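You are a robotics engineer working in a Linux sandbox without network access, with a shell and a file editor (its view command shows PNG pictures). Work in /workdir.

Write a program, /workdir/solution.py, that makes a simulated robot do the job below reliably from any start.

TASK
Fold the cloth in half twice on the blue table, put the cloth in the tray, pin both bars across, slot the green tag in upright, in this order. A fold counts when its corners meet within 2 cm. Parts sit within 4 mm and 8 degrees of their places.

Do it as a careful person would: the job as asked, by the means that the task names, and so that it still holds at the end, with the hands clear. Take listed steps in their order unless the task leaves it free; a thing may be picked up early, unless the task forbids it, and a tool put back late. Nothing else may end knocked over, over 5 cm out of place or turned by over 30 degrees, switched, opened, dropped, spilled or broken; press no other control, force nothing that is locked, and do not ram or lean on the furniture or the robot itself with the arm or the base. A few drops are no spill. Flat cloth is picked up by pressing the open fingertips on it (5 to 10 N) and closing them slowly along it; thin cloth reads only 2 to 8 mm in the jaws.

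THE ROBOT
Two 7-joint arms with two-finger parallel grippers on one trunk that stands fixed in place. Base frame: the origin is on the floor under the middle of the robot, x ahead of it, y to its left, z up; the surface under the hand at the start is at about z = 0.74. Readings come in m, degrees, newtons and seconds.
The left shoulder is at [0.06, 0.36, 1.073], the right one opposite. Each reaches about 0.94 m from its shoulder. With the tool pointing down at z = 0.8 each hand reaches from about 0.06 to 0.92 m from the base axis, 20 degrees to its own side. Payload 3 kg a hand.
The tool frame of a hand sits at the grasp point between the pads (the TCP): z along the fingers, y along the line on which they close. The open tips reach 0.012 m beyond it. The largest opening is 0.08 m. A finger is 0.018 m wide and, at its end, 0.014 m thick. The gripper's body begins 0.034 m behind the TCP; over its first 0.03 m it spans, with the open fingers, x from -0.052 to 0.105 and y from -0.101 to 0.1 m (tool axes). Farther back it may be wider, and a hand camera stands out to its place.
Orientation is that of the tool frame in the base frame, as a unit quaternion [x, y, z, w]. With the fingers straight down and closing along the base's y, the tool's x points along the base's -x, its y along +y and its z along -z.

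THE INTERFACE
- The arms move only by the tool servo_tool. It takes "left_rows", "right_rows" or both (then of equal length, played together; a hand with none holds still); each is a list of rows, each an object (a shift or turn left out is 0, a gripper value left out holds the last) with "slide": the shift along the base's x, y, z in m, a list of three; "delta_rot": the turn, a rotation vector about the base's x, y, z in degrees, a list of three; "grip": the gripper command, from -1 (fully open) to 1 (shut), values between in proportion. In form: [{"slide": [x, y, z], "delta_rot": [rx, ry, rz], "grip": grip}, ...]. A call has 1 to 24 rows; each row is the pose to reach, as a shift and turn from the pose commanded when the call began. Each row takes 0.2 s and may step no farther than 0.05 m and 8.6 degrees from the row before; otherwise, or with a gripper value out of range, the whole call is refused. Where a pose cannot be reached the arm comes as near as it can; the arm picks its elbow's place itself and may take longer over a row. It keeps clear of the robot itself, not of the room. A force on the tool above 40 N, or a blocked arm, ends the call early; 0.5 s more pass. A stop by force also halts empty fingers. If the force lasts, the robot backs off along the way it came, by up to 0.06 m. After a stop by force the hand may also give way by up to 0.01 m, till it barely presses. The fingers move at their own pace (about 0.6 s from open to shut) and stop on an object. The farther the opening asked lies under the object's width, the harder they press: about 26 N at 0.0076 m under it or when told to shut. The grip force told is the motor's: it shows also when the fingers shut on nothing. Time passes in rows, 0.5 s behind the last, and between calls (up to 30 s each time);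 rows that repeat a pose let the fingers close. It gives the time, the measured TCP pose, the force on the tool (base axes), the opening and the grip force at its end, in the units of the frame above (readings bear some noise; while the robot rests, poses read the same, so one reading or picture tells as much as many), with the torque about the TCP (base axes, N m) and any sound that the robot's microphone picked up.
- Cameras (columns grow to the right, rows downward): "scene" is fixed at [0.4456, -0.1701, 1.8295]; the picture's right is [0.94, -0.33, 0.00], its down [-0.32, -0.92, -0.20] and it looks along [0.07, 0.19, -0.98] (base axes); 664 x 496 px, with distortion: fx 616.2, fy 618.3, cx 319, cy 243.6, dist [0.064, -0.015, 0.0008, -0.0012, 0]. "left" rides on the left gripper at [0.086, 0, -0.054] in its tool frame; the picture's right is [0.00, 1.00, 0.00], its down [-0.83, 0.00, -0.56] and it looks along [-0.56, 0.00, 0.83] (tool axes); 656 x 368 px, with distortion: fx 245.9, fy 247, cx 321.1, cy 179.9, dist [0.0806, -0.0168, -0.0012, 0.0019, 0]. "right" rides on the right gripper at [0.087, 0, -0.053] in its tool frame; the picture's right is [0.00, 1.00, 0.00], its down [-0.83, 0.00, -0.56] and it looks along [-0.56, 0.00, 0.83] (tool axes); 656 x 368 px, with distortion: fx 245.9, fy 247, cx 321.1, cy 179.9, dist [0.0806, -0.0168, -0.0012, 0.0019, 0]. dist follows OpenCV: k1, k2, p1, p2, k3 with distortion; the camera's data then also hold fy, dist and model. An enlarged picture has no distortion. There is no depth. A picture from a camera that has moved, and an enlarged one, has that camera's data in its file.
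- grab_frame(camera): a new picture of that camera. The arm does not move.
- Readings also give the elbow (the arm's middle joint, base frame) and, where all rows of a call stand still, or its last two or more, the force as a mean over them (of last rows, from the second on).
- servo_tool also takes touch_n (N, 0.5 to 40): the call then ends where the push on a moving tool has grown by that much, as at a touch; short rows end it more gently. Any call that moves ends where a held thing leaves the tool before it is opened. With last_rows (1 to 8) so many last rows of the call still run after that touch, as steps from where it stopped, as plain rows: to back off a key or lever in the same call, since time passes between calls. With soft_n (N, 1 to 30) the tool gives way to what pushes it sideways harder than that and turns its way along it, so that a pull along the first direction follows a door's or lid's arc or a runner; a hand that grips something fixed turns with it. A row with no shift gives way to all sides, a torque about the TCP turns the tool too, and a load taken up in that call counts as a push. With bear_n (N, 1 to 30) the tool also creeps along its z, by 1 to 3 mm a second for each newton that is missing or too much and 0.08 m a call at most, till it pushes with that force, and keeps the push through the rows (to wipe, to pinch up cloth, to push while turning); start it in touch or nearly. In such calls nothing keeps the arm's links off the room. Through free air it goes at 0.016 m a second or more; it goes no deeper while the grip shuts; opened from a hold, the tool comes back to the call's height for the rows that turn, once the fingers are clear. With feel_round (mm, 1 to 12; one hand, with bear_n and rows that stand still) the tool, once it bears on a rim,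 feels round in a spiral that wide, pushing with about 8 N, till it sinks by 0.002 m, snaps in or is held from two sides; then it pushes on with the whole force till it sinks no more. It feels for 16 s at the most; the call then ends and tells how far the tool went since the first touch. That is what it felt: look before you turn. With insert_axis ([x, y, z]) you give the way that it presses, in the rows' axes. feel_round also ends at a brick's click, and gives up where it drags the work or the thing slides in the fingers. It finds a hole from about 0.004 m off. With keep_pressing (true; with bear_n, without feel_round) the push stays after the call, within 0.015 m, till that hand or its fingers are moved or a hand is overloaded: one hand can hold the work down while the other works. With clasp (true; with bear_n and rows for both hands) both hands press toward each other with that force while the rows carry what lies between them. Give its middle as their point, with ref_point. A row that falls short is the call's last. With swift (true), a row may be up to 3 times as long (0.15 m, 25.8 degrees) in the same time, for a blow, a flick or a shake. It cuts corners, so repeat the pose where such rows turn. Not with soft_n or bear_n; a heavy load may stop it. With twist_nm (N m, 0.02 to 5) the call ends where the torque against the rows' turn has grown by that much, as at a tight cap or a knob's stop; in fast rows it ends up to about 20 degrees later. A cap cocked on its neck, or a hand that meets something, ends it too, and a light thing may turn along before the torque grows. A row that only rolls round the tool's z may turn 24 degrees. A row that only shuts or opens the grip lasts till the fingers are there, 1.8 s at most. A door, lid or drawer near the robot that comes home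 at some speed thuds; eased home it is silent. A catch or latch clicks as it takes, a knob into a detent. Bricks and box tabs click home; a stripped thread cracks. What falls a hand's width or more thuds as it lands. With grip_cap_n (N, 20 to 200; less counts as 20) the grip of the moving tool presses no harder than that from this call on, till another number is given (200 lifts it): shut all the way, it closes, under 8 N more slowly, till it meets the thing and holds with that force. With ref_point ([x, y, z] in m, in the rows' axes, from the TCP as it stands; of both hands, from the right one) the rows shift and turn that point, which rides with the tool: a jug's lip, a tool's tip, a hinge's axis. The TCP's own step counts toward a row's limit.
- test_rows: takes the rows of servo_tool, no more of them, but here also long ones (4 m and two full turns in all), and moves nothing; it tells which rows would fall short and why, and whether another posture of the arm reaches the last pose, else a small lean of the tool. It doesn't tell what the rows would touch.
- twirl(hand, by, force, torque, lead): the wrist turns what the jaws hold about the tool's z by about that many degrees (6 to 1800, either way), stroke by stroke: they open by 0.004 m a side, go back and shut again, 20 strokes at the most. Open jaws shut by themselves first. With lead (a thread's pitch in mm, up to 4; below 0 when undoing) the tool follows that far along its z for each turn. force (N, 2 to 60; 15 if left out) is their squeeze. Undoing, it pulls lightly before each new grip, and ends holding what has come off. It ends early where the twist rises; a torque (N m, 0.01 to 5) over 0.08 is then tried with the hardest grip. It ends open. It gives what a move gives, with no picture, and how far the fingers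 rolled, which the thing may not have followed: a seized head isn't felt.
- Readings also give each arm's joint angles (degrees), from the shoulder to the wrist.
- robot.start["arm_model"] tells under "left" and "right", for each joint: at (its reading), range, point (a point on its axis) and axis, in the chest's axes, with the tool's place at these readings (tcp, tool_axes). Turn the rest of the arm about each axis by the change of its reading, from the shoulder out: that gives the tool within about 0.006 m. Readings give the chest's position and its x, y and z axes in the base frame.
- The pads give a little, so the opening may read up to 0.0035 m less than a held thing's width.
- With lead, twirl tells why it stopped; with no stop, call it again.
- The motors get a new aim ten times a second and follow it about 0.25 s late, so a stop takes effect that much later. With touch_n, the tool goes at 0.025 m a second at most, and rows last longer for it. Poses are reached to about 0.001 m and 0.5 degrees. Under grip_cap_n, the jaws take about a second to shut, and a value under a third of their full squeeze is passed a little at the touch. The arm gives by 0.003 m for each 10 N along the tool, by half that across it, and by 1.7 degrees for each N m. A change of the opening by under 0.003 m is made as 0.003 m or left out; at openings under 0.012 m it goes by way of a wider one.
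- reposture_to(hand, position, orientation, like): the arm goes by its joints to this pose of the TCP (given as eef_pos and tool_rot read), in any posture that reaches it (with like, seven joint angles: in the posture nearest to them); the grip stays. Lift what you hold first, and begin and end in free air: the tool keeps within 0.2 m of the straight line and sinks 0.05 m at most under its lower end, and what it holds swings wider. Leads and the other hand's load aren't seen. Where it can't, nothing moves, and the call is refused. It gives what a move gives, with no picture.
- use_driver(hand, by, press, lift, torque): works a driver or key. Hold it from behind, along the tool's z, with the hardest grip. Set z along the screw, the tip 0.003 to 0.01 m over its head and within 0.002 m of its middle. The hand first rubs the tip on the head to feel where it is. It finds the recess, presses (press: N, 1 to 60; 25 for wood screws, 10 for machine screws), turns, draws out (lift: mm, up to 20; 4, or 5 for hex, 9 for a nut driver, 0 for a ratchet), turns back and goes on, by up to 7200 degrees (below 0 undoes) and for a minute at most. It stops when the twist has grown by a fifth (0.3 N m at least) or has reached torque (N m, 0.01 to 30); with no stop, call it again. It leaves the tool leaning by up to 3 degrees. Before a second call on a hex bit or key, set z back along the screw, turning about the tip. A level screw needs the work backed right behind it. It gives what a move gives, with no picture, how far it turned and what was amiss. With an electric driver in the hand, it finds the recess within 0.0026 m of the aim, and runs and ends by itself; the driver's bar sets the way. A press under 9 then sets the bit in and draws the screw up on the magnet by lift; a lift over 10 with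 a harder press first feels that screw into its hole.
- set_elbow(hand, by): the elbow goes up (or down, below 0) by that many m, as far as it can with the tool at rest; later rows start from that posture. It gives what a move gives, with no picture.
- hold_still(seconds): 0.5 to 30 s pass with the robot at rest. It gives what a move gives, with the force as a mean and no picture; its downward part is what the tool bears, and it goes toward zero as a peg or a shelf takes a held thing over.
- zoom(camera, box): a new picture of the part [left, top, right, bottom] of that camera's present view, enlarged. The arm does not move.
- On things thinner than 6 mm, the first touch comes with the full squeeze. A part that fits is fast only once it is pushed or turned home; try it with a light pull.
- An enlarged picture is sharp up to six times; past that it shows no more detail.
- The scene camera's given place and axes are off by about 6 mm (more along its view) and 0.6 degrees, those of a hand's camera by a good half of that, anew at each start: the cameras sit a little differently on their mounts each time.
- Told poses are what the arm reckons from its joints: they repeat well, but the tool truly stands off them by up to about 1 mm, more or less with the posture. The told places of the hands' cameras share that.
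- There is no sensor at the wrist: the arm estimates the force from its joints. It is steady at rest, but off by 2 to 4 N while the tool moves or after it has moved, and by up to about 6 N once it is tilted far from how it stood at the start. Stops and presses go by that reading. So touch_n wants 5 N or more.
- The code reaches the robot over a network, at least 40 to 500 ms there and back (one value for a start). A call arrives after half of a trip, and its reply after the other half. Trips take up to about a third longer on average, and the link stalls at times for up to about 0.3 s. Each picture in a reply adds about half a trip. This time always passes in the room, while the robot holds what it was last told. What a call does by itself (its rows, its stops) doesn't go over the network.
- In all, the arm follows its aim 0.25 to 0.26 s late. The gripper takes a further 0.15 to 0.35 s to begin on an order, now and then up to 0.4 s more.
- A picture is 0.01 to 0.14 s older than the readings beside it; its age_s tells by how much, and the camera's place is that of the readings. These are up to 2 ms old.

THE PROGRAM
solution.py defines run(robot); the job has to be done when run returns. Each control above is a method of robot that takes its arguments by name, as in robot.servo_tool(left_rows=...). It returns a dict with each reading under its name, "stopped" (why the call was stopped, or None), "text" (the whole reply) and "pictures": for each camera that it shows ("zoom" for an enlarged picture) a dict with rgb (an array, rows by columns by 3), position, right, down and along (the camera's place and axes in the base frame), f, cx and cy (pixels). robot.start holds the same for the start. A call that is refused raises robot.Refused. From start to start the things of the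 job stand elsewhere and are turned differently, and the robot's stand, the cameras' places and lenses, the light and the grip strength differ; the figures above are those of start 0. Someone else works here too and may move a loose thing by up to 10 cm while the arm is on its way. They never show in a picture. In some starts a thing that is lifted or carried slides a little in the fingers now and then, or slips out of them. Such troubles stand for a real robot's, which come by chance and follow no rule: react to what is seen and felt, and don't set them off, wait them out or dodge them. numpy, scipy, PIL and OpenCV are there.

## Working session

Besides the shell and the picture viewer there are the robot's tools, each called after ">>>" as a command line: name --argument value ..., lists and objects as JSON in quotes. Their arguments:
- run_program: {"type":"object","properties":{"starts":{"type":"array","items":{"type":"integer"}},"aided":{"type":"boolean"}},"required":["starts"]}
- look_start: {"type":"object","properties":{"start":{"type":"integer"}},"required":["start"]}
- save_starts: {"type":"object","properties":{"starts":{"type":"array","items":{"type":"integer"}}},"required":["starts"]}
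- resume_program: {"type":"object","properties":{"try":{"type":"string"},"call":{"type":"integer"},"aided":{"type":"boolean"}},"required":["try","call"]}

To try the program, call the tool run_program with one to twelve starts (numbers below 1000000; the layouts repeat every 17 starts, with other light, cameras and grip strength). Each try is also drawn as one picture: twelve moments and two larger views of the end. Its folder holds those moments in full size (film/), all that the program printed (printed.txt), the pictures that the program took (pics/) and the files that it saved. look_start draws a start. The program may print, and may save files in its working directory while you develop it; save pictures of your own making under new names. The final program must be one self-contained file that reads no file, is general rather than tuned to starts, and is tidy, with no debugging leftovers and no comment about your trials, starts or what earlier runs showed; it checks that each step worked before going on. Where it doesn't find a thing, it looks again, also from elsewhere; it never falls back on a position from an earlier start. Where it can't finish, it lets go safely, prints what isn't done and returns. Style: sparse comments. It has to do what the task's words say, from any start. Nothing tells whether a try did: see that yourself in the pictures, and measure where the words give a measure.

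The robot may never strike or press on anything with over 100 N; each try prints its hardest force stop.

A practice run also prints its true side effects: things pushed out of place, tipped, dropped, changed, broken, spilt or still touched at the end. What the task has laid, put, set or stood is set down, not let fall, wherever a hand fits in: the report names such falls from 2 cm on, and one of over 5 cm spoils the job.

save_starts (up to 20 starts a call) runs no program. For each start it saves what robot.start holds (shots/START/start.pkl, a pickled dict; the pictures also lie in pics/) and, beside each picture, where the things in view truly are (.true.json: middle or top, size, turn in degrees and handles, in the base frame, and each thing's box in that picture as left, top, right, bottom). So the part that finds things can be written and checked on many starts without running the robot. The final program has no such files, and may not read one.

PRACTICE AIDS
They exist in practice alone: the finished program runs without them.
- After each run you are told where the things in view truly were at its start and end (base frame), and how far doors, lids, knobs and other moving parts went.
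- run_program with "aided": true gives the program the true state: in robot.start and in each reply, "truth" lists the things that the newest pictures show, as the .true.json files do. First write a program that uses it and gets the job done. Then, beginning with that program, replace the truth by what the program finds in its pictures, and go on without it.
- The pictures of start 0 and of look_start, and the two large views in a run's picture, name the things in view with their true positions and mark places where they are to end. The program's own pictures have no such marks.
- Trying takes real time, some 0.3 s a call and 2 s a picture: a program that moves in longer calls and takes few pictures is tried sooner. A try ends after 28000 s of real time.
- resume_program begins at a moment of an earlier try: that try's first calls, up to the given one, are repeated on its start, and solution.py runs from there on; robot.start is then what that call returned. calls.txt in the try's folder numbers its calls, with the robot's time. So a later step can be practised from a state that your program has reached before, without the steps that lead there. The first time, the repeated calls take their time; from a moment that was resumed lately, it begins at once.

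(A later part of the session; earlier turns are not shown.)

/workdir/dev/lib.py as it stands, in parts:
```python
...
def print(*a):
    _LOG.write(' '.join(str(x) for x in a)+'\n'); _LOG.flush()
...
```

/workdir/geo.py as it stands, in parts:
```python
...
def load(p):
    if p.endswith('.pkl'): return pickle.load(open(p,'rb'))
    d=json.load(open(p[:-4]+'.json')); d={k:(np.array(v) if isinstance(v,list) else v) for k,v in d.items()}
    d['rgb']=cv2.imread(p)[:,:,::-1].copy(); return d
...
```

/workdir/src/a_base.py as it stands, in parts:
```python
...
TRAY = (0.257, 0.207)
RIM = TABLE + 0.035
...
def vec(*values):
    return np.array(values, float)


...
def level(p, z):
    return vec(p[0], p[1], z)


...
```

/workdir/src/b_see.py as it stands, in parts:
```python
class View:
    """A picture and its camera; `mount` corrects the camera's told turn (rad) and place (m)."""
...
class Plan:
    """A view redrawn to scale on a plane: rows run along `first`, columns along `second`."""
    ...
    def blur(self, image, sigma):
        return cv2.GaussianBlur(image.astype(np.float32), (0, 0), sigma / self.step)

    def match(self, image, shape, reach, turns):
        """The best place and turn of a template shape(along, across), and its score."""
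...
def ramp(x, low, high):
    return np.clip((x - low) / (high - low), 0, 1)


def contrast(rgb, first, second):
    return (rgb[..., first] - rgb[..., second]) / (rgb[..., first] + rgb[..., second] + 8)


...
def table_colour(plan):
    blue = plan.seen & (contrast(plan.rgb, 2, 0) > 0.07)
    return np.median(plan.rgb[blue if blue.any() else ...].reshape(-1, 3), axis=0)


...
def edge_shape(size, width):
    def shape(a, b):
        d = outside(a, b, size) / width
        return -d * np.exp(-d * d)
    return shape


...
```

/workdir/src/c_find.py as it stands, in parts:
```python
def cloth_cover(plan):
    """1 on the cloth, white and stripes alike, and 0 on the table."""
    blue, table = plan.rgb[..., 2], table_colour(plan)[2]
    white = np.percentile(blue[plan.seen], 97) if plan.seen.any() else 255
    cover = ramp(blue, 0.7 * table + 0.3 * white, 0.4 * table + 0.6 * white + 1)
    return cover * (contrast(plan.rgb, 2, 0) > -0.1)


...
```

View /workdir/runs/064_start106/001_s.png

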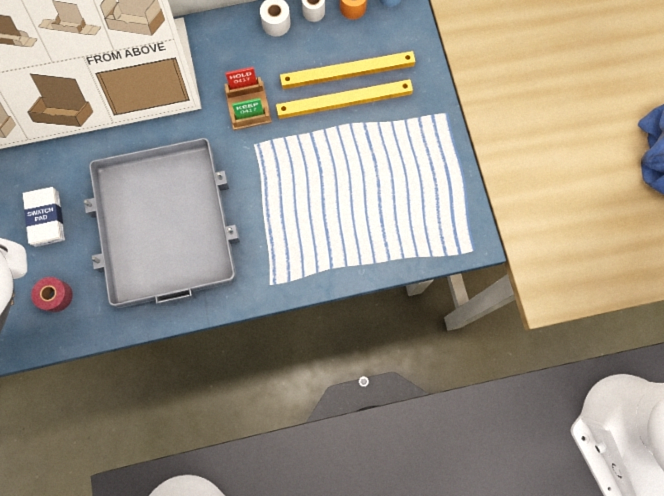

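```bash
cd /workdir; cat dev/c.py | head -60; cat dev/h.py; cat dev/e32.py
```

```text
H=('left','right'); EX=V(1,0,0); EY=V(0,1,0)
def ease(b,T,speed=0.03,turn=5,hold=0,grip=None,**kw):
    n=2
    for h,(p,q) in T.items():
        p0,q0=b.cmd[h]; q=q0 if q is None else q
        n=max(n,int(np.ceil(1.57*np.linalg.norm(p-p0)/speed)),int(np.ceil(1.57*np.degrees((q*q0.inv()).magnitude())/turn)))
    ts=list(0.5-0.5*np.cos(np.pi*np.arange(1,n+1)/n))+[1]*hold; paths={}
    for h,(p,q) in T.items():
        p0,q0=b.cmd[h]; q=q0 if q is None else q; w=(q*q0.inv()).as_rotvec()
        paths[h]=[(p0+(p-p0)*t,R.from_rotvec(w*t)*q0,grip) for t in ts]
    return b.play(paths,**kw)
def shift(b,d,hs=H,**kw): b.move(**{h:(b.cmd[h][0]+d,None) for h in hs},**kw)
def bars(b): return sorted([t for t in b.truth if t['name']=='keeper bar'],key=lambda t:t['centre'][0])
def dirv(a): return V(np.cos(np.radians(a)),np.sin(np.radians(a)),0)
def ang(v): return float(np.degrees(np.arctan2(v[1],v[0])))
def flat(p,z=0.74): return V(p[0],p[1],z)
def K(b,cam='scene'):
    b.snap(cam); return np.array(b.thing('cloth')['own_corners'])
def score(b,name,u,d,cam='scene'):
    k=K(b,cam); c=b.thing('cloth'); g=max(np.linalg.norm(k[i]-k[j]) for i in range(4) for j in range(i))
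    A=(k-k.mean(0))@np.array([u,-d,Z]).T*1000; o=(k.mean(0)-b.cmd['right'][0])@np.array([u,-d,Z]).T*1000
    print('REL',name,A.round().astype(int).tolist(),'splay %.1f delta %.1f'%tuple(((A[0]+A[3]-A[1]-A[2])/2)[[0,2 if 'hang' in name else 1]]),'from tcp',o.round(),'top',c['top_z'],'ctr',c['centre'],'GAP %.0f'%(g*1000))
def pairs(name,k,o): print('REL',name,((k-o)*1000).round().astype(int).tolist(),'L',((k[0]-k[3])*1000).round(),'R',((k[1]-k[2])*1000).round())
def carry(b,mid,yaw,**kw):
    m=(b.cmd['left'][0]+b.cmd['right'][0])/2; r=rz(yaw-ang(b.cmd['left'][0]-b.cmd['right'][0])+90)
    ease(b,{h:(mid+r.apply(b.cmd[h][0]-m),r*b.cmd[h][1]) for h in H},**kw)

def origin(b): return flat([t for t in b.truth if t['name']=='tray' and 'top' in t][0]['top'],0)-V(0.545,0.215,0)
def first(b,g,O):
    k=K(b); c=k*V(1,1,0)+Z*0.74
    L=(c[0]+c[3])/2; Rr=(c[1]+c[2])/2; ey=unit(L-Rr); yaw=ang(ey)-90
    T={'left':(L-ey*0.03,ori(yaw-90,5)),'right':(Rr+ey*0.03,ori(yaw+90,5))}
    b.move(**{h:(p+Z*0.15,q) for h,(p,q) in T.items()},grip=G(0.04))
    b.move(**{h:(p+Z*0.022,q) for h,(p,q) in T.items()},step=0.03)
    for h in T: b.go(h,b.cmd[h][0]-V(0,0,0.014),step=0.002,touch_n=5)
    b.play({h:[(*b.cmd[h],G(0.04))]*3+[(*b.cmd[h],G(0.04*max(0,1-(i+1)/8))) for i in range(10)] for h in T},bear_n=5,grip_cap_n=40)
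    shift(b,Z*0.13,step=0.012)
    u=dirv(30); swing(b,O+V(0.515,-0.135,0.88)-u*0.095,30-yaw,speed=0.02,turn=3)
    drape(b,H,u,0.15,0.76)
    b.grips(H,[G(0.04)]*2); shift(b,Z*0.1,step=0.025); J(b)
    k=K(b,'left'); pairs('fold1',rz(-30).apply(k-k.mean(0)),0); return k
def shot(b,cam,name,box=None):
    pic=b.snap(cam,None,box); cv2.imwrite(f'{b.n:02d}_{name}.png',pic['rgb'][:,:,::-1]); pickle.dump(dict(pic,truth=b.truth),open(f'{b.n:02d}_{name}.pkl','wb'))
    c=b.thing('cloth'); return np.array(c['own_corners']) if c else None
def trows(b,way):
    args={}
    for h in H:
        p0,q0=b.cmd[h]
        args[h+'_rows']=[dict(slide=[float(v) for v in w[h][0]-p0],delta_rot=[float(v) for v in (w[h][1]*q0.inv()).as_rotvec(degrees=True)]) for w in way]
    return b.r.test_rows(**args)['text']
def pair(m,yaw,s,pl,pr,z):
    u=dirv(yaw); return {'left':(flat(m+u*s/2,z),ori(yaw-180,pl)),'right':(flat(m-u*s/2,z),ori(yaw,pr))}
def J(b): print('JOINTS',b.last['left_joint angles'],b.last['right_joint angles'])
def repost(b,h,p,yaw,pitch=0):
    sg=1 if h=='left' else -1; az=-sg*ang(p-V(0.06,0.36*sg,0))
    like=[az,10,0,115,0,55,az+sg*yaw]
    b.last=b.r.reposture_to(hand=h,position=[float(v) for v in p],orientation=[float(v) for v in ori(yaw,pitch).as_quat()],like=like)
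    b.cmd[h]=(p,ori(yaw,pitch)); J(b)
def press2(b,T,w0,F,n=10,cap=40,z=0.764):
    b.move(**{h:(flat(p,0.81),q) for h,(p,q) in T.items()},grip=G(w0))
def gap(k): return max(np.linalg.norm(k[i]-k[j]) for i in range(4) for j in range(i))*1000
def W(b): return 'w %.1f %.1f'%(b.width('left')*1000,b.width('right')*1000)
def mid(b): return (b.cmd['left'][0]+b.cmd['right'][0])/2
def KK(b):
    for cam in ('right','left','scene'):
        b.snap(cam); c=b.thing('cloth')
        if c: return np.array(c['own_corners'])
def rep1(b,name,hang=False):
    k=KK(b); u=-EX; A=np.array([u if not hang else Z,EY]).T*1000
    print('REL %6s'%name,'L',((k[0]-k[3])@A).round(),'R',((k[1]-k[2])@A).round(),'mean',(k.mean(0)*1000).round(),'top',b.thing('cloth')['top_z'],W(b)); return k
def say(b,name,hang=False,pic=None):
    if pic: shot(b,pic,name)
    k=KK(b); l,r=b.pos('left'),b.pos('right'); u=unit(flat(l-r,0)); v=np.cross(Z,u)
    A=(k-(l+r)/2)@np.array([u,v,Z]).T*1000; C=A[:,0]; L=-A[:,2] if hang else np.abs(A[:,1]); f=lambda x,s: float(np.dot(x,s))/2
    print('REL %6s'%name,'splay %3.0f a %3.0f t %3.0f | delta %3.0f e %3.0f s %3.0f | u %.0f len %.0f'%(f(C,[1,-1,-1,1]),f(C,[1,1,-1,-1]),f(C,[1,-1,1,-1]),f(L,[1,-1,-1,1]),f(L,[-1,-1,1,1]),f(L,[1,-1,1,-1]),C.mean(),L.mean()),'flare %.0f'%f(A[:,1],[1,-1,-1,1]) if hang else 'GAP %.0f'%gap(k),W(b),'top',b.thing('cloth')['top_z']); return k
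def path(b,pts,step=0.012,hs=H):
    m=mid(b); pts=np.array([m]+[V(x,m[1],z) for x,z in pts]); s=np.r_[0,np.cumsum(np.linalg.norm(np.diff(pts,axis=0),axis=1))]
    n=int(np.ceil(s[-1]/step)); P=[V(*[np.interp(t,s,pts[:,i]) for i in range(3)]) for t in np.arange(1,n+1)/n*s[-1]]
    b.play({h:[(b.cmd[h][0]+p-m,b.cmd[h][1],None) for p in P] for h in hs})
def fold1(b,g,O):
    k=K(b); c=k*V(1,1,0)+Z*0.74; w0=0.04; n=8
    L=(c[0]+c[3])/2; Rr=(c[1]+c[2])/2; ey=unit(L-Rr); yaw=ang(ey)-90; ex=dirv(yaw); i=g('in1',0.03)
    T={'left':(L-ey*i+ex*g('oL',0),ori(yaw-90,5)),'right':(Rr+ey*i+ex*g('oR',0),ori(yaw+90,5))}
    b.move(**{h:(p+Z*0.15,q) for h,(p,q) in T.items()},grip=G(w0))
    b.move(**{h:(p+Z*0.022,q) for h,(p,q) in T.items()},step=0.03)
    for h in T: b.go(h,b.cmd[h][0]-V(0,0,0.014),step=0.002,touch_n=5)
    b.play({h:[(*b.cmd[h],G(w0))]*3+[(*b.cmd[h],G(w0*max(0,1-(i+1)/n))) for i in range(n+2)] for h in T},bear_n=5,grip_cap_n=40)
    shift(b,Z*0.13,step=0.012)
    swing(b,O+V(0.69,-0.13,0.88),-yaw,speed=0.02,turn=3); rep1(b,'hang1',True)
    drape(b,H,-EX,0.15,0.76); T=dict(b.cmd)
    b.grips(H,[G(0.04)]*2); shift(b,Z*0.1,step=0.025); rep1(b,'fold1'); shot(b,'right','fold1')
    return T
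def take(b,h,p,q):
    b.go(h,flat(p,0.85),q,grip=G(0.05)); b.go(h,flat(p,0.7545),step=0.025); b.grips([h],[1],grip_cap_n=200)
def setrod(b,g,O):
    b.move(left=(O+V(0.5,0.2,0.95),None)); h='right'
    for _ in range(3):
        b.go(h,O+V(0.66,-0.2,0.95),ori(90),grip=G(0.05)); b.snap(h)
        t=min(bars(b),key=lambda t:t['centre'][0]); yaw=t['yaw']%180
        take(b,h,V(*t['centre']),ori(yaw)); b.go(h,b.cmd[h][0]+Z*0.05,step=0.02)
        e=O+V(g('xr',0.405),-0.13,0.7545)
        if not b.last['stopped']: b.go(h,e+Z*0.05,ori(0),step=0.03)
        if b.width(h)>0.015: break
        print('REL slipped'); b.go(h,b.cmd[h][0]+Z*0.05)
    b.go(h,e+Z*0.0005,step=0.015); b.grips([h],[G(0.05)]); b.go(h,e+Z*0.1); b.snap(h)
    t=min(bars(b),key=lambda t:t['centre'][0]); print('REL rod',t['centre'],t['yaw']); return V(*t['centre']),t['yaw']
def gap(k): return max(np.linalg.norm(k[i]-k[j]) for i in range(4) for j in range(i))*1000
def W(b): return 'w %.1f %.1f'%(b.width('left')*1000,b.width('right')*1000)
def mid(b): return (b.cmd['left'][0]+b.cmd['right'][0])/2
def KK(b):
    for cam in ('right','left','scene'):
        b.snap(cam); c=b.thing('cloth')
        if c: return np.array(c['own_corners'])
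def rep1(b,name,hang=False):
    k=KK(b); u=-EX; A=np.array([u if not hang else Z,EY]).T*1000
    print('REL %6s'%name,'L',((k[0]-k[3])@A).round(),'R',((k[1]-k[2])@A).round(),'mean',(k.mean(0)*1000).round(),'top',b.thing('cloth')['top_z'],W(b)); return k
def say(b,name,hang=False,pic=None):
    if pic: shot(b,pic,name)
    k=KK(b); l,r=b.pos('left'),b.pos('right'); u=unit(flat(l-r,0)); v=np.cross(Z,u)
    A=(k-(l+r)/2)@np.array([u,v,Z]).T*1000; C=A[:,0]; L=-A[:,2] if hang else np.abs(A[:,1]); f=lambda x,s: float(np.dot(x,s))/2
    print('REL %6s'%name,'splay %3.0f a %3.0f t %3.0f | delta %3.0f e %3.0f s %3.0f | u %.0f len %.0f'%(f(C,[1,-1,-1,1]),f(C,[1,1,-1,-1]),f(C,[1,-1,1,-1]),f(L,[1,-1,-1,1]),f(L,[-1,-1,1,1]),f(L,[1,-1,1,-1]),C.mean(),L.mean()),'flare %.0f'%f(A[:,1],[1,-1,-1,1]) if hang else 'GAP %.0f'%gap(k),W(b),'top',b.thing('cloth')['top_z']); return k
def path(b,pts,step=0.012,hs=H):
    m=mid(b); pts=np.array([m]+[V(x,m[1],z) for x,z in pts]); s=np.r_[0,np.cumsum(np.linalg.norm(np.diff(pts,axis=0),axis=1))]
    n=int(np.ceil(s[-1]/step)); P=[V(*[np.interp(t,s,pts[:,i]) for i in range(3)]) for t in np.arange(1,n+1)/n*s[-1]]
    b.play({h:[(b.cmd[h][0]+p-m,b.cmd[h][1],None) for p in P] for h in hs})
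def fold1(b,g,O):
    k=K(b); c=k*V(1,1,0)+Z*0.74; w0=0.04; n=8
    L=(c[0]+c[3])/2; Rr=(c[1]+c[2])/2; ey=unit(L-Rr); yaw=ang(ey)-90; ex=dirv(yaw); i=g('in1',0.03)
    T={'left':(L-ey*i+ex*g('oL',0),ori(yaw-90,5)),'right':(Rr+ey*i+ex*g('oR',0),ori(yaw+90,5))}
    b.move(**{h:(p+Z*0.15,q) for h,(p,q) in T.items()},grip=G(w0))
    b.move(**{h:(p+Z*0.022,q) for h,(p,q) in T.items()},step=0.03)
    for h in T: b.go(h,b.cmd[h][0]-V(0,0,0.014),step=0.002,touch_n=5)
    b.play({h:[(*b.cmd[h],G(w0))]*3+[(*b.cmd[h],G(w0*max(0,1-(i+1)/n))) for i in range(n+2)] for h in T},bear_n=5,grip_cap_n=40)
    shift(b,Z*0.13,step=0.012)
    swing(b,O+V(0.69,-0.13,0.88),-yaw,speed=0.02,turn=3); rep1(b,'hang1',True)
    drape(b,H,-EX,0.15,0.76); T=dict(b.cmd)
    b.grips(H,[G(0.04)]*2); shift(b,Z*0.1,step=0.025); rep1(b,'fold1'); shot(b,'right','fold1')
    return T
def take(b,h,p,q):
    b.go(h,flat(p,0.85),q,grip=G(0.05)); b.go(h,flat(p,0.7545),step=0.025); b.grips([h],[1],grip_cap_n=200)
def setrod(b,g,O):
    b.move(left=(O+V(0.5,0.2,0.95),None)); h='right'
    for _ in range(3):
        b.go(h,O+V(0.66,-0.2,0.95),ori(90),grip=G(0.05)); b.snap(h)
        t=min(bars(b),key=lambda t:t['centre'][0]); yaw=t['yaw']%180
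        take(b,h,V(*t['centre']),ori(yaw)); b.go(h,b.cmd[h][0]+Z*0.05,step=0.02)
        e=O+V(g('xr',0.405),-0.13,0.7545)
        if not b.last['stopped']: b.go(h,e+Z*0.05,ori(0),step=0.03)
        if b.width(h)>0.015: break
        print('REL slipped'); b.go(h,b.cmd[h][0]+Z*0.05)
    b.go(h,e+Z*0.0005,step=0.015); b.grips([h],[G(0.05)]); b.go(h,e+Z*0.1); b.snap(h)
    t=min(bars(b),key=lambda t:t['centre'][0]); print('REL rod',t['centre'],t['yaw']); return V(*t['centre']),t['yaw']
def relay(b,g,O,T,rod):
    T={h:(flat(p+EX*g('ox',0.005),g('zt',0.7555)),q) for h,(p,q) in T.items()}
    b.move(**{h:(p+Z*0.08,q) for h,(p,q) in T.items()},grip=G(0.05)); k=KK(b)
    b.move(**{h:(p,q) for h,(p,q) in T.items()},step=0.02)
    b.grips(H,[G(0.05*(1-i/6)) for i in range(7)],grip_cap_n=40); rep1(b,'tube'); shot(b,'right','tube')
    b.play({h:[(p+EX*0.10*t+Z*0.125*(1-(1-t)**1.3),q,1) for t in np.arange(1,13)/12] for h,(p,q) in b.cmd.items()})
    y=rod[1]+g('dy',0)+mid(b)[1]-k[:,1].mean()
    swing(b,V(O[0]+0.515,y,0.885),g('dyaw',0),speed=0.02); rep1(b,'hang1',True)
    drape(b,H,-EX,0.15,0.762)
    b.grips(H,[G(0.04)]*2); shift(b,Z*0.1,step=0.025); k=rep1(b,'over'); shot(b,'right','over'); return k
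def rodfold(b,g,O,rod,yaw):
    u=dirv((yaw+90)%180-90); yaw=ang(u)
    T={'left':(flat(rod+u*0.11,0.7545),ori(yaw-180)),'right':(flat(rod-u*0.10,0.7545),ori(yaw))}
    b.move(left=(flat(rod+u*0.11+EY*0.1,0.9),ori(yaw-130)),right=(T['right'][0]+Z*0.12,T['right'][1]),grip=G(0.045))
    b.move(**{h:(p+Z*0.08,q) for h,(p,q) in T.items()}); b.move(**T,step=0.02); b.grips(H,[1],grip_cap_n=200); say(b,'held'); J(b)
    shift(b,Z*0.19,step=0.012,hold=2); say(b,'hang',True,'right')
    e=O[0]+0.36
    swing(b,V(e-0.05,O[1]-0.08,0.945),90-yaw); J(b)
    path(b,[(e-0.05,0.86),(e+0.02,0.83),(e+0.08,0.79),(e+0.14,0.77),(e+0.21,0.762)]); say(b,'table',pic='right')
    if not g('tray',1): return
    path(b,[(e+0.17,0.84),(e+0.11,0.91),(e+0.06,0.95),(e+0.05,0.985)],0.016)
    swing(b,V(e+0.01,O[1]+0.215,0.985),0); say(b,'hang2',True)
    path(b,[(e+0.01,0.935),(e+0.07,0.91),(e+0.12,0.87),(e+0.17,0.82),(e+0.21,0.80),(e+0.26,0.794)]); say(b,'tray',pic='right')
    b.grips(['left'],[G(0.05)]); b.go('left',b.cmd['left'][0]+V(-0.02,0,0.1))
    b.go('right',b.cmd['right'][0]-EY*0.21,step=0.012); b.go('left',O+V(0.53,0.3,0.93)); shot(b,'left','out')
    k=KK(b); print('REL out',((k-k.mean(0))*1000).round().tolist(),b.thing('cloth')['centre'],b.thing('cloth')['top_z'],'GAP %.0f'%gap(k))
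def run(robot):
    b=Bot(robot); P=popq(); g=P.get
    park(b); b.snap('scene'); O=origin(b)
    T=fold1(b,g,O); rod,yaw=setrod(b,g,O); relay(b,g,O,T,rod); rodfold(b,g,O,rod,yaw)
```

```bash
cd /workdir; cat dev/e40.py dev/e41.py; echo ------; cat dev/e38.py; echo -----; cat dev/lib.py
```

```text
def relay2(b,g,O,rod):
    k=KK(b)
    y=rod[1]+g('dy',-0.008)+mid(b)[1]-k[:,1].mean()
    swing(b,V(O[0]+0.545,y,0.885),g('dyaw',0),speed=0.02); rep1(b,'hang1',True)
    drape(b,H,-EX,0.15,0.762)
    b.grips(H,[G(0.04)]*2); shift(b,Z*0.1,step=0.025); k=rep1(b,'over'); return k
def line(b,d,pts,step=0.012,hs=H):
    S={h:b.cmd[h] for h in hs}; z0=b.cmd[hs[-1]][0][2]; P=np.array([(0,z0)]+list(pts)); s=np.r_[0,np.cumsum(np.linalg.norm(np.diff(P,axis=0),axis=1))]
    n=int(np.ceil(s[-1]/step)); Q=[(np.interp(t,s,P[:,0]),np.interp(t,s,P[:,1])-z0) for t in np.arange(1,n+1)/n*s[-1]]
    b.play({h:[(p+d*x+Z*z,q,None) for x,z in Q] for h,(p,q) in S.items()})
def clamp(b,g,p,q):
    u=unit(flat(p-b.cmd['right'][0],0))
    b.go('left',p+Z*0.03+u*0.09,q,grip=G(0.06)); b.go('left',p+Z*0.03); b.go('left',p,step=0.02); b.grips(['left'],[G(0.04),G(0.032),G(0.028),1],grip_cap_n=g('cap',40))
def lay(b,k,floor,pts,step=0.012):
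    z0=floor+0.005+mid(b)[2]-k[:,2].min(); S=dict(b.cmd); m=S['left'][0]+EY*0.0
    P=np.array([(0,m[2],0,0),(0,z0,0,0)]+[(x,z0-dz if dz<0.5 else dz,y,a) for x,dz,y,a in pts])
    s=np.r_[0,np.cumsum(np.linalg.norm(np.diff(P*[1,1,1,0.003],axis=0),axis=1))]; n=int(np.ceil(s[-1]/step))
    Q=[[np.interp(t,s,P[:,i]) for i in range(4)] for t in np.arange(1,n+1)/n*s[-1]]
    b.play({h:[(V(m[0]+x,m[1]+y,z)+rz(a).apply(p-m),rz(a)*q,None) for x,z,y,a in Q] for h,(p,q) in S.items()})
def elbow(b,h,by):
    b.last=b.r.set_elbow(hand=h,by=by); J(b); print('REL elbow',b.last[h+'_elbow'],b.last['stopped'],b.pos(h)-b.cmd[h][0])
def rodfold(b,g,O,rod,k):
    xl=g('xl',0.045); p=flat(rod-EX*0.085,0.7555); span=k[:,0].mean()-xl-p[0]; d=EX; print('REL span',span)
    b.move(left=(V(p[0]+span+0.08,rod[1]+0.12,0.98),ori(-135)),right=(flat(p-EY*0.06,0.87),ori(30)),grip=G(0.046))
    b.move(left=(V(p[0]+span+0.1,rod[1],0.985),ori(-180,-6)),right=(p+Z*0.05,ori(0,-6))); b.go('right',p,step=0.02); b.grips(['right'],[1],grip_cap_n=200); J(b)
    b.go('right',flat(p,0.965),step=0.012); shot(b,'left','side')
    clamp(b,g,flat(p+EX*span,0.963),ori(-180,-6)); say(b,'hang',True)
    swing(b,V(O[0]+0.42,O[1]-0.14,0.964),90); home=dict(b.cmd); J(b); elbow(b,'right',0.3)
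    for i,pts in enumerate(g('lays')):
        k=say(b,'hang',True); print('REL',pts)
        if i<2: shot(b,'left','hang',[240,20,400,140])
        lay(b,k,0.74,pts); say(b,'table',pic='left')
        b.move(**{h:(p+V(0.09,0,-0.085),q) for h,(p,q) in home.items()},step=0.016); b.move(**home,step=0.016,hold=3)
def run(robot):
    b=Bot(robot); P=popq(); g=P.get
    O=V(0,0,0); rod=V(0.406,-0.131,0.748)
    k=relay2(b,g,O,rod); rodfold(b,g,O,rod,k)
def relay2(b,g,O,rod):
    k=KK(b)
    y=rod[1]+g('dy',-0.008)+mid(b)[1]-k[:,1].mean()
    swing(b,V(O[0]+0.545,y,0.885),g('dyaw',0),speed=0.02); rep1(b,'hang1',True)
    drape(b,H,-EX,0.15,0.762)
    b.grips(H,[G(0.04)]*2); shift(b,Z*0.1,step=0.025); k=rep1(b,'over'); return k
def line(b,d,pts,step=0.012,hs=H):
    S={h:b.cmd[h] for h in hs}; z0=b.cmd[hs[-1]][0][2]; P=np.array([(0,z0)]+list(pts)); s=np.r_[0,np.cumsum(np.linalg.norm(np.diff(P,axis=0),axis=1))]
    n=int(np.ceil(s[-1]/step)); Q=[(np.interp(t,s,P[:,0]),np.interp(t,s,P[:,1])-z0) for t in np.arange(1,n+1)/n*s[-1]]
    b.play({h:[(p+d*x+Z*z,q,None) for x,z in Q] for h,(p,q) in S.items()})
def clamp(b,g,p,q):
    u=unit(flat(p-b.cmd['right'][0],0))
    b.go('left',p+Z*0.03+u*0.09,q,grip=G(0.06)); b.go('left',p+Z*0.03); b.go('left',p,step=0.02); b.grips(['left'],[G(0.04),G(0.032),G(0.028),1],grip_cap_n=g('cap',40))
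def lay(b,k,floor,pts,step=0.012):
    z0=floor+0.005+mid(b)[2]-k[:,2].min(); S=dict(b.cmd); m=S['left'][0]+EY*0.0
    P=np.array([(0,m[2],0,0),(0,z0,0,0)]+[(x,z0-dz if dz<0.5 else dz,y,a) for x,dz,y,a in pts])
    s=np.r_[0,np.cumsum(np.linalg.norm(np.diff(P*[1,1,1,0.003],axis=0),axis=1))]; n=int(np.ceil(s[-1]/step))
    Q=[[np.interp(t,s,P[:,i]) for i in range(4)] for t in np.arange(1,n+1)/n*s[-1]]
    b.play({h:[(V(m[0]+x,m[1]+y,z)+rz(a).apply(p-m),rz(a)*q,None) for x,z,y,a in Q] for h,(p,q) in S.items()})
def elbow(b,h,by):
    b.last=b.r.set_elbow(hand=h,by=by); J(b); print('REL elbow',b.last[h+'_elbow'],b.last['stopped'],b.pos(h)-b.cmd[h][0])
def rolled(b,a): b.move(**{h:(p,ry(a)*ori(-90 if h=='left' else 90,-6)) for h,(p,q) in b.cmd.items()},turn=4,hold=2)
def run(robot):
    b=Bot(robot); P=popq(); g=P.get; home=dict(b.cmd); d=EX
    def up():
        b.move(**{h:(p+V(0.09,0,-0.085),None) for h,(p,q) in home.items()},step=0.016); b.move(**home,step=0.016,hold=2)
    k=say(b,'hang',True); lay(b,k,0.74,[(0.04,0.025,0,0),(0.12,0.812,0,0)]); up()
    for a,pts in g('lays'):
        rolled(b,a); k=say(b,'hang',True); print('REL',a,pts)
        lay(b,k,0.74,[p+(0,0) for p in pts]); say(b,'table'); up()
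    for a,roll in g('ups'):
        rolled(b,a); k=say(b,'hang',True); print('REL',a,roll)
        lay(b,k,0.74,[p+(0,0) for p in g('tab')]); say(b,'table')
        b.grips(['left'],[G(0.05)]); b.go('left',b.cmd['left'][0]+V(0,0.03,0.1),home['left'][1]); k=say(b,'free')
        p,q=b.cmd['right']; sl=V(0,k[:,1].mean()-(p[1]+0.185),0); print('REL slide',sl[1])
        b.go('right',p+sl,step=0.01)
        b.go('right',flat(p+sl+d*0.035,0.765),ry(roll)*home['right'][1],step=0.006,turn=5); say(b,'pushed',pic='left')
        b.go('left',home['left'][0]+V(0.05,0.1,0.03))
        line(b,d,[(0.01,0.79),(-0.03,0.85),(-0.09,0.92),(-0.13,0.96)],0.012,['right'])
        b.move(right=home['right'],step=0.015,turn=5)
        clamp(b,g,*home['left']); k=say(b,'hang0',True)
------
def relay2(b,g,O,rod):
    k=KK(b)
    y=rod[1]+g('dy',-0.008)+mid(b)[1]-k[:,1].mean()
    swing(b,V(O[0]+0.545,y,0.885),g('dyaw',0),speed=0.02); rep1(b,'hang1',True)
    drape(b,H,-EX,0.15,0.762)
    b.grips(H,[G(0.04)]*2); shift(b,Z*0.1,step=0.025); k=rep1(b,'over'); return k
def line(b,d,pts,step=0.012,hs=H):
    S={h:b.cmd[h] for h in hs}; z0=b.cmd[hs[-1]][0][2]; P=np.array([(0,z0)]+list(pts)); s=np.r_[0,np.cumsum(np.linalg.norm(np.diff(P,axis=0),axis=1))]
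    n=int(np.ceil(s[-1]/step)); Q=[(np.interp(t,s,P[:,0]),np.interp(t,s,P[:,1])-z0) for t in np.arange(1,n+1)/n*s[-1]]
    b.play({h:[(p+d*x+Z*z,q,None) for x,z in Q] for h,(p,q) in S.items()})
def clamp(b,g,p,q):
    b.go('left',p+Z*0.05,q,grip=G(0.055)); b.go('left',p,step=0.02); b.grips(['left'],[G(0.04),G(0.032),G(0.028),1],grip_cap_n=g('cap',40))
def lay(b,k,floor,pts):
    z0=floor+0.005+mid(b)[2]-k[:,2].min()
    line(b,EX,[(0,z0)]+[(x,z0-dz if dz<0.5 else dz) for x,dz in pts])
def rodfold(b,g,O,rod,k):
    xl=g('xl',0.045); p=flat(rod-EX*0.08,0.7555); span=k[:,0].mean()-xl-p[0]; d=EX; print('REL span',span)
    b.move(left=(V(p[0]+span+0.05,rod[1]+0.12,1.0),ori(-135)),right=(flat(p-EY*0.06,0.87),ori(30)),grip=G(0.046))
    b.move(left=(V(p[0]+span+0.02,rod[1]+0.03,1.02),ori(-180)),right=(p+Z*0.05,ori(0))); b.go('right',p,step=0.02); b.grips(['right'],[1],grip_cap_n=200)
    b.go('right',flat(p,0.955),step=0.012)
    clamp(b,g,flat(p+EX*span,0.953),ori(-180)); say(b,'hang',True,'left')
    swing(b,V(O[0]+0.40,O[1]-0.16,0.954),90); home=dict(b.cmd)
    k=say(b,'hang',True)
    lay(b,k,0.74,[(0.05,0.025),(0.14,0.79),(0.17,0.768),(0.18,0.764)]); say(b,'table')
    b.grips(['left'],[G(0.046)]); b.go('left',b.cmd['left'][0]+Z*0.12)
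    p,q=b.cmd['right']; b.go('right',p+d*0.035,ry(g('roll',30))*q,step=0.006,turn=5); say(b,'pushed',pic='left')
    b.go('left',home['left'][0]+V(0.1,0.03,0.08))
    line(b,d,[(0.01,0.79),(-0.03,0.85),(-0.09,0.92),(-0.13,0.955)],0.012,['right'])
    T={h:(p+V(0.047,0,0.03),q) for h,(p,q) in home.items()}
    b.move(right=T['right'],left=(T['left'][0]+Z*0.05,None),step=0.015,turn=5)
    clamp(b,g,*T['left'])
    m=mid(b)-b.cmd['left'][0]; x0=O[0]+0.442
    swing(b,V(x0,O[1]+0.215+0.062-xl+m[1],0.985),0)
    for i,pts in enumerate(g('lays')):
        if i: line(b,-d,[(0.02,0.85),(0.08,0.92),(mid(b)[0]-x0,0.955)],0.016); shift(b,Z*0,hold=3)
        k=say(b,'hang',True); print('REL',pts)
        lay(b,k,0.744,pts); say(b,'tray',pic='left')
    b.grips(['left'],[G(0.036)]); b.go('right',b.cmd['right'][0]-EY*(0.205-span+0.02),step=0.012)
    b.grips(['left'],[G(0.02),G(0.01),1],grip_cap_n=40)
    b.go('right',b.cmd['right'][0]-EY*0.13,step=0.02); shot(b,'left','out'); k=KK(b); print('REL pulled GAP %.0f'%gap(k))
    line(b,d,[(0.025,0.787),(0.04,0.768)],0.008,['left']); b.grips(['left'],[G(0.04)]); b.go('left',b.cmd['left'][0]+Z*0.05); b.go('left',O+V(0.54,0.25,0.9)); shot(b,'left','end')
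    k=KK(b); print('REL out',((k-k.mean(0))*1000).round().tolist(),k.mean(0),b.thing('cloth')['centre'],b.thing('cloth')['top_z'],'GAP %.0f'%gap(k))
def run(robot):
    b=Bot(robot); P=popq(); g=P.get
    O=V(0,0,0); rod=V(0.406,-0.131,0.748)
    k=relay2(b,g,O,rod); rodfold(b,g,O,rod,k)
-----
import numpy as np, cv2, pickle, time
from scipy.spatial.transform import Rotation as R, Slerp
np.set_printoptions(precision=4,suppress=True,linewidth=160)
DOWN = R.from_quat([0,1,0,0])
def rx(a): return R.from_euler('x',a,degrees=True)
def ry(a): return R.from_euler('y',a,degrees=True)
def rz(a): return R.from_euler('z',a,degrees=True)
def ori(yaw=0, pitch=0, roll=0):
    return rz(yaw)*ry(pitch)*rx(roll)*DOWN
def G(w): return float(np.clip(1-2*w/0.08,-1,1))
def V(*a): return np.array(a,float)
class Bot:
    def __init__(s, robot):
        s.r=robot; s.last=robot.start; s.n=0
        s.cmd={h:(s.pos(h),s.rot(h)) for h in('left','right')}
    def pos(s,h): return np.array(s.last[h+'_eef_pos'])
    def rot(s,h): return R.from_quat(s.last[h+'_tool_rot'])
    def force(s,h): return np.array(s.last[h+'_wrist_force'])
    def width(s,h): return s.last[h+'_grip_width']
    def sync(s,h): s.cmd[h]=(s.pos(h),s.rot(h))
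    def state(s,h): return f"{h[0]} p={s.pos(h)} c={s.cmd[h][0]} F={s.force(h)} w={s.width(h)} gf={s.last[h+'_grip_force']}"
    def play(s,paths,**kw):
        n=len(next(iter(paths.values())))
        for a in range(0,n,24):
            args={}
            for h,path in paths.items():
                p0,q0=s.cmd[h]; rows=[]
                for p,q,g in path[a:a+24]:
                    row=dict(slide=[float(v) for v in p-p0],delta_rot=[float(v) for v in (q*q0.inv()).as_rotvec(degrees=True)])
                    if g is not None: row['grip']=g
                    rows.append(row)
                args[h+'_rows']=rows
            s.last=s.r.servo_tool(**args,**kw)
            for h,path in paths.items():
                s.cmd[h]=path[a:a+24][-1][:2]
                if s.last['stopped'] or 'bear_n' in kw or 'out of reach' in s.last['text']: s.sync(h)
            print(f"t={s.last['time_s']}",' | '.join(s.state(h) for h in paths),(s.last['stopped'] or '')[:90])
            extra=[l for l in s.last['text'].split('\n') if not l.startswith(('time_s','left_','right_','chest','left joints','right joints','stopped','stops so far'))]
            if extra: print('   >>',extra)
            if s.last['stopped']: break
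        return s.last
    def move(s,step=0.045,turn=8,grip=None,n=1,hold=0,left=None,right=None,**kw):
        tg={h:t for h,t in(('left',left),('right',right)) if t is not None}
        for h,(p,q) in tg.items():
            p0,q0=s.cmd[h]
            if q is None: q=q0
            n=max(n,int(np.ceil(np.linalg.norm(p-p0)/step)),int(np.ceil(np.degrees((q*q0.inv()).magnitude())/turn)))
        paths={}
        for h,(p,q) in tg.items():
            p0,q0=s.cmd[h]
            if q is None: q=q0
            w=(q*q0.inv()).as_rotvec()
            paths[h]=[(p0+(np.array(p)-p0)*t,R.from_rotvec(w*t)*q0,grip) for t in list(np.arange(1,n+1)/n)+[1]*hold]
        return s.play(paths,**kw)
    def go(s,h,p,q=None,**kw): return s.move(**{h:(np.array(p,float),q)},**kw)
    def grips(s,hs,gs,**kw):
        return s.play({h:[(*s.cmd[h],g) for g in gs] for h in hs},**kw)
    def snap(s,cam,name=None,box=None):
        r=s.r.zoom(camera=cam,box=[int(b) for b in box]) if box is not None else s.r.grab_frame(camera=cam)
        pic=r['pictures']['zoom' if box is not None else cam]
        s.truth=r.get('truth'); s.n+=1
        if name:
            cv2.imwrite(f'{s.n:02d}_{name}.png',pic['rgb'][:,:,::-1]); pickle.dump(dict(pic,truth=s.truth),open(f'{s.n:02d}_{name}.pkl','wb'))
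            c=s.thing('cloth')
            if c: print(name,'cloth',c['own_corners'],'top',c['top_z'],'open',c['lies_open'],'ctr',c['centre'])
        return pic
    def thing(s,name):
        for t in getattr(s,'truth',None) or s.last.get('truth') or []:
            if t['name']==name: return t
    def scene(s,name,c,half=0.25):
        cam=s.r.start['pictures']['scene'] if 'scene' in s.r.start.get('pictures',{}) else s.__dict__.setdefault('sc',None) or s.snap('scene')
        s.sc=cam
        q=(np.array(c)-cam['position'])@np.array([cam['right'],cam['down'],cam['along']]).T
        u,v=cam['cx']+cam['f']*q[0]/q[2],cam['cy']+cam['f']*q[1]/q[2]; r=cam['f']*half/q[2]
        return s.snap('scene',name,[max(0,u-r*1.2),max(0,v-r*.9),min(664,u+r*1.2),min(496,v+r*.9)])
    def pinch(s,h,w0,force=7,rows=10):
        s.go(h,s.cmd[h][0]-V(0,0,0.03),step=0.004,touch_n=5)
        s.grips([h],[G(w0)]*3+[G(w0*(1-(i+1)/rows)) for i in range(rows)]+[1]*3,bear_n=force)
def unit(v): return v/np.linalg.norm(v)
Z=V(0,0,1)
def corners(b):
    c=np.array(b.thing('cloth')['own_corners']); c[:,2]=0.74
    m=c.mean(0); out={}
    for p in c: out[('n' if p[0]<m[0] else 'f')+('l' if p[1]>m[1] else 'r')]=p
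    return out
_LOG=open('log.txt','w')
def print(*a):
    _LOG.write(' '.join(str(x) for x in a)+'\n'); _LOG.flush()
def pinch(b,T,w0=0.04,force=5,n=8):
    b.move(**{h:(p+Z*0.08,q) for h,(p,q) in T.items()},grip=G(w0))
    b.move(**{h:(p+Z*0.026,q) for h,(p,q) in T.items()},step=0.02)
    for h in T: b.go(h,b.cmd[h][0]-V(0,0,0.018),step=0.002,touch_n=5)
    b.play({h:[(b.cmd[h][0],b.cmd[h][1],G(w0))]*3+[(b.cmd[h][0],b.cmd[h][1],G(w0*max(0,1-(i+1)/n))) for i in range(n+2)] for h in T},bear_n=force)
def drape(b,hs,d,run,zend,N=20):
    S={h:b.cmd[h] for h in hs}
    b.play({h:[(p+d*run*t+Z*(zend-p[2])*t**1.3,q,1) for t in np.arange(1,N+1)/N] for h,(p,q) in S.items()})
def gaps(b):
    c=np.array(b.thing('cloth')['own_corners'])
    print('GAPS',[f'{i}{j}:{np.linalg.norm(c[i]-c[j])*1000:.0f}' for i in range(4) for j in range(i)])
def park(b): b.move(left=(V(0.45,0.5,1.0),ori()),right=(V(0.45,-0.55,1.0),ori()))
def popq():
    import fcntl
    f=open('/workdir/dev/queue.txt','r+'); fcntl.flock(f,fcntl.LOCK_EX)
    L=f.read().strip().split('\n'); f.seek(0); f.truncate(); f.write('\n'.join(L[1:])+'\n'); f.close()
    P=eval('dict('+L[0]+')'); print('PARAMS',P); return P
def rel(b,name,o,cam="left",save=True):
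    pic=b.snap(cam,None); cv2.imwrite(f"{b.n:02d}_{name}.png",pic["rgb"][:,:,::-1])
    c=b.thing('cloth')
    if c is None: print('REL',name,'unseen'); return
    k=np.array(c['own_corners']); g=max(np.linalg.norm(k[i]-k[j]) for i in range(4) for j in range(i))
    print('REL',name,((k-o)*1000).round().astype(int).tolist(),'top',c['top_z'],'maxgap %.0f'%(g*1000))
```

```bash
cd /workdir; cat t_s.py; ls runs | tail -40 | tr '\n' ' '; grep -vE "^ *[0-9.]+ +(pic|survey|END|bar|hole score) " runs/064_start102/log.txt | sed -n 38,62p | cut -c1-150; python - <<'E'
import pickle
d=pickle.load(open('runs/064_start106/001_s.pkl','rb'))
for t in d['truth']: print({k:v for k,v in t.items() if k not in('box','own_corners')})
E
```

```text
import glob,pickle,time,sys
exec(open('src/a_base.py').read()+open('src/b_see.py').read()+open('src/c_find.py').read())
np.set_printoptions(precision=0,suppress=True,linewidth=200)
N=[]; note=lambda *a: N.append(a[1])
for d in sorted(glob.glob('runs/06[12]_*')):
    P=pickle.load(open(d+'/01_scene.pkl','rb')); T=P['truth']; th=lambda n:[t for t in T if t['name']==n]
    O=level(th('tray')[0]['top'],0)-vec(.545,.215,0); v=View(P); middle=vec(0.6,0,TABLE); t=time.time(); N.clear()
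    e=lambda r,p: None if r is None else (np.array(r[0] if isinstance(r,tuple) else r)-p)[:2]*1000
    B=find_bars(v,middle+vec(.1,-.1,0),.3)
    print(d[5:],'corner',e(find_table(v),O+vec(.36,-.34,0)),'cloth',e(find_cloth(v,middle-0.1*Y,.25),th('cloth')[0]['centre']),'tray',e(find_tray(v,middle+.2*Y,.25),O+vec(.545,.215,0)),'tag',e((lambda g: None if g is None else g.mean(0))(find_green(v,middle,.35)),O+vec(.705,.03,0)),'bars',[min((e(b,t['centre']) for t in th('keeper bar')),key=np.linalg.norm) for b in B],N,'%.1fs'%(time.time()-t))
050_start17 051_start0 051_start2 052_start0 053_start0 054_start0 055_start0 056_start0 057_start0 058_start0 059_start0 060_start0 061_start10 061_start13 061_start15 061_start16 061_start2 061_start29 061_start3 061_start4 061_start8 061_start9 062_start10 062_start13 062_start2 062_start26 062_start4 062_start42 063_start11 063_start2 064_start101 064_start102 064_start103 064_start104 064_start105 064_start106 064_start107 064_start108 064_start109 064_start110   59.9   mv r [494.6 128.1 824.6] w21.6 F[-0.3, -0.8, -0.7] 
  59.9 in hand [ 1.25  0.   -0.  ]
  59.9 HELD keeper bar [85.9 -0.6 -6.6] yaw -0.2 tilt 0 [0.81, 0.827]
  63.8   mv r [494.7 128.2 789.4] w21.6 F[1.3, 0.0, 0.9] STOP stopped in row 13 (right hand): the force on the tool changed by as much as was 
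  63.8 seat [-0.05 -0.15 -0.1 ]
  63.8 HELD keeper bar [85.8 -0.5 -6.4] yaw -0.2 tilt 0 [0.775, 0.791]
  65.3   mv r [494.6 128.2 789.3] w33.6 F[1.1, -0.3, 1.0] 
  66.9   mv r [494.5 128.6 880.2] w33.6 F[-0.2, -0.1, -1.0] 
  70.5   mv r [ 796.7 -166.   938.9] w80.1 F[-0.5, -0.1, -0.8] 
  70.5 ERR bar [-0.7  0. ] 0.3
  70.5 lean 0.0 0.6556444221741711
  74.5   mv r [ 791.2 -249.9  834.9] w40.0 F[0.1, 0.2, 0.2] 
  74.5 hole [-0.53 -0.17  0.  ]
  76.3   mv r [ 790.5 -250.   774.3] w40.0 F[0.1, 0.0, -0.8] 
  78.0   mv r [ 791.2 -249.9  755. ] w40.0 F[-1.1, 0.4, 0.4] 
  79.3   mv r [ 791.1 -250.   754.7] w0.0 F[-0.1, -0.5, 0.0] 
  79.3 MISHAP the bar was missed
  81.2   mv r [ 789.6 -249.7  899.2] w0.0 F[0.7, 0.6, -2.0] 
  84.8   mv r [ 797.  -165.6  939. ] w79.5 F[1.1, -1.2, -0.9] 
  84.8 ERR bar [-1.2 -0.6] 0.9
  84.8 lean 0.0 0.6067547452969044
  88.8   mv r [ 736.7 -226.4  834.5] w39.5 F[0.0, -0.2, -0.2] 
  88.8 hole [ 0.22 -0.28  0.  ]
  90.7   mv r [ 737.  -226.3  775.2] w39.5 F[-0.2, 0.3, -0.2] 
  92.3   mv r [ 737.  -226.1  754.8] w39.5 F[0.3, -0.6, 1.5] 
{'name': 'cloth', 'centre': [0.523, -0.036, 0.741], 'corners': [[0.38, -0.202, 0.742], [0.639, -0.224, 0.741], [0.657, 0.135, 0.741], [0.398, 0.158, 0.741]], 'top_z': 0.743, 'lies_open': 1.0}
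{'name': 'blue table', 'top': [0.649, 0.415, 0.74], 'size': [1.31, 0.578], 'yaw': -90.0}
{'name': 'tray', 'top': [0.545, 0.315, 0.744], 'size': [0.204, 0.254], 'yaw': -90.0}
{'name': 'keeper bar', 'centre': [0.705, -0.045, 0.748], 'size': [0.25, 0.022, 0.016], 'yaw': -92.0, 'tilt': 0, 'foot_top_z': [0.74, 0.756]}
{'name': 'keeper bar', 'centre': [0.76, -0.064, 0.748], 'size': [0.25, 0.022, 0.016], 'yaw': -92.0, 'tilt': 0, 'foot_top_z': [0.74, 0.756]}
{'name': 'green tag', 'centre': [0.705, 0.13, 0.78], 'size': [0.05, 0.004, 0.07], 'yaw': -90.0, 'tilt': 0, 'foot_top_z': [0.745, 0.815]}
{'name': 'binding roll', 'centre': [0.46, 0.515, 0.756], 'size': [0.054, 0.054, 0.032], 'yaw': 90.0, 'tilt': 0, 'foot_top_z': [0.74, 0.772]}
{'name': 'blue t-shirt', 'centre': [0.464, -0.644, 0.786], 'corners': [[0.376, -0.73, 0.808], [0.559, -0.746, 0.755], [0.544, -0.549, 0.745], [0.418, -0.527, 0.749]], 'top_z': 0.881, 'lies_open': 0.13, 'neck': [0.405, -0.623, 0.819]}
{'name': 'brown mailer right inner wall', 'centre': [0.52, 0.613, 0.741], 'handles': [[0.52, 0.593, 0.741]], 'moves': 'turns', 'axis': [-1.0, 0.0, 0.0], 'pivot': [0.52, 0.642, 0.741], 'now': 0.0, 'shut_open': [90.0, 0.0]}
{'name': 'swatch pad', 'centre': [0.6, 0.515, 0.752], 'size': [0.093, 0.053, 0.025], 'yaw': -180.0, 'tilt': 0, 'foot_top_z': [0.74, 0.765]}
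{'name': 'brown mailer right wall top', 'centre': [0.52, 0.645, 0.741], 'moves': 'turns', 'axis': [-1.0, 0.0, 0.0], 'pivot': [0.52, 0.649, 0.741], 'now': 0.0, 'shut_open': [90.0, 0.0]}
{'name': 'brown mailer right outer wall', 'centre': [0.52, 0.677, 0.741], 'moves': 'turns', 'axis': [-1.0, 0.0, 0.0], 'pivot': [0.52, 0.707, 0.741], 'now': 0.0, 'shut_open': [90.0, 0.0]}
{'name': 'tray', 'centre': [0.539, 0.315, 0.767], 'size': [0.244, 0.272, 0.055], 'yaw': -90.0, 'tilt': 0, 'foot_top_z': [0.74, 0.795]}
{'name': 'brown mailer right back ear', 'centre': [0.612, 0.682, 0.741], 'handles': [[0.608, 0.658, 0.741]], 'moves': 'turns', 'axis': [-1.0, 0.0, 0.0], 'pivot': [0.614, 0.71, 0.741], 'now': 0.0, 'shut_open': [90.0, 0.0]}
{'name': 'brown mailer', 'centre': [0.52, 0.81, 0.741], 'size': [0.206, 0.128, 0.003], 'yaw': -90.0, 'tilt': 0, 'foot_top_z': [0.74, 0.743]}
```

```bash
cd /workdir; cat > t_tray.py <<'E'
import glob,pickle,time,sys
exec(open('src/a_base.py').read()+open('src/b_see.py').read()+open('src/c_find.py').read())
np.set_printoptions(precision=1,suppress=True,linewidth=200)
note=lambda *a: None
def load(f):
    P=pickle.load(open(f,'rb'))
    if P.get('rgb') is None: P['rgb']=cv2.imread(f[:-4]+'.png')[:,:,::-1]
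    return P
def coarse(view,near,reach):
    plan = Plan(view, level(near, RIM), np.array(TRAY) / 2 + reach + 0.02, 0.002)
    light = np.log(plan.rgb[..., 0] + plan.rgb[..., 1] + 10)
    table=table_colour(plan)
    tb=contrast(table,2,0)
    grey=1-ramp(contrast(plan.rgb,2,0),0.35*tb,0.75*tb)
    busy=ramp(plan.blur(np.abs(light-plan.blur(light,0.004)),0.006),0.05,0.1)
    out=[]
    for img in (grey,grey*(1-cloth_cover(plan))):
        out.append(plan.match(img-0.5, edge_shape(TRAY,0.008), 0.17, np.arange(-24, 24.1, 2.0)))
    return out,tb
for f in sorted(glob.glob('runs/06[12]_*/01_scene.pkl')+glob.glob('runs/064_*/001_s.pkl')):
    P=load(f); T=[t for t in P['truth'] if t['name']=='tray' and 'top' in t][0]
    o,tb=coarse(View(P),vec(.6,.2,0),.25)
    print(f[5:18],round(tb,2),[((p-T['top'])[:2]*1000,y,round(s,2)) for p,y,s in o])
E
python t_tray.py 2>&1 | sed 's/np.float64//g;s/array//g'
```

```text
061_start10/0 0.22 [(([ -37., -285.]), (2.0), 0.26), (([-11.,  -5.]), (0.0), 0.26)]
061_start13/0 0.19 [(([-5., 11.]), (0.0), 0.32), (([-5., 11.]), (0.0), 0.32)]
061_start15/0 0.1 [(([ -27., -287.]), (0.0), 0.27), (([-3., -1.]), (0.0), 0.25)]
061_start16/0 0.17 [(([-3., -7.]), (0.0), 0.38), (([-3., -7.]), (0.0), 0.38)]
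061_start2/01 0.18 [(([-9., -5.]), (0.0), 0.32), (([-9., -5.]), (0.0), 0.33)]
061_start29/0 0.15 [(([ -1., -13.]), (0.0), 0.38), (([ -1., -13.]), (0.0), 0.39)]
061_start3/01 0.14 [(([3., 1.]), (0.0), 0.36), (([5., 1.]), (0.0), 0.36)]
061_start4/01 0.18 [(([-1.,  7.]), (0.0), 0.34), (([-1.,  7.]), (0.0), 0.34)]
061_start8/01 0.12 [(([  1., -13.]), (0.0), 0.3), (([  3., -13.]), (0.0), 0.31)]
061_start9/01 0.13 [(([ 3., 11.]), (0.0), 0.29), (([ 3., 13.]), (0.0), 0.3)]
062_start10/0 0.22 [(([ -37., -285.]), (2.0), 0.26), (([-11.,  -5.]), (0.0), 0.26)]
062_start13/0 0.19 [(([-5., 11.]), (0.0), 0.32), (([-5., 11.]), (0.0), 0.33)]
062_start2/01 0.18 [(([-9., -5.]), (0.0), 0.32), (([-9., -5.]), (0.0), 0.33)]
062_start26/0 0.12 [(([-9.,  7.]), (0.0), 0.29), (([-9.,  7.]), (0.0), 0.29)]
062_start4/01 0.18 [(([-1.,  7.]), (0.0), 0.34), (([-1.,  7.]), (0.0), 0.34)]
062_start42/0 0.15 [(([13., 11.]), (0.0), 0.31), (([13., 13.]), (0.0), 0.31)]
064_start101/ 0.19 [(([-3., -1.]), (0.0), 0.33), (([-3., -1.]), (0.0), 0.33)]
064_start102/ 0.15 [(([-5., -9.]), (0.0), 0.32), (([-5., -7.]), (0.0), 0.33)]
064_start103/ 0.22 [(([ -7., -11.]), (0.0), 0.33), (([ -7., -11.]), (0.0), 0.34)]
064_start104/ 0.17 [(([11., 11.]), (0.0), 0.33), (([11., 11.]), (0.0), 0.33)]
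064_start105/ 0.15 [(([ 11., -13.]), (0.0), 0.34), (([ 11., -11.]), (0.0), 0.34)]
064_start106/ 0.14 [(([ -5., -17.]), (0.0), 0.36), (([ -5., -17.]), (0.0), 0.36)]
064_start107/ 0.13 [(([-1., -9.]), (0.0), 0.29), (([-1., -9.]), (0.0), 0.29)]
064_start108/ 0.18 [(([-13.,  -7.]), (0.0), 0.36), (([-13.,  -7.]), (0.0), 0.37)]
064_start109/ 0.19 [(([-7.,  5.]), (0.0), 0.37), (([-7.,  5.]), (0.0), 0.37)]
064_start110/ 0.13 [(([13.,  5.]), (0.0), 0.25), (([13.,  5.]), (0.0), 0.27)]
```

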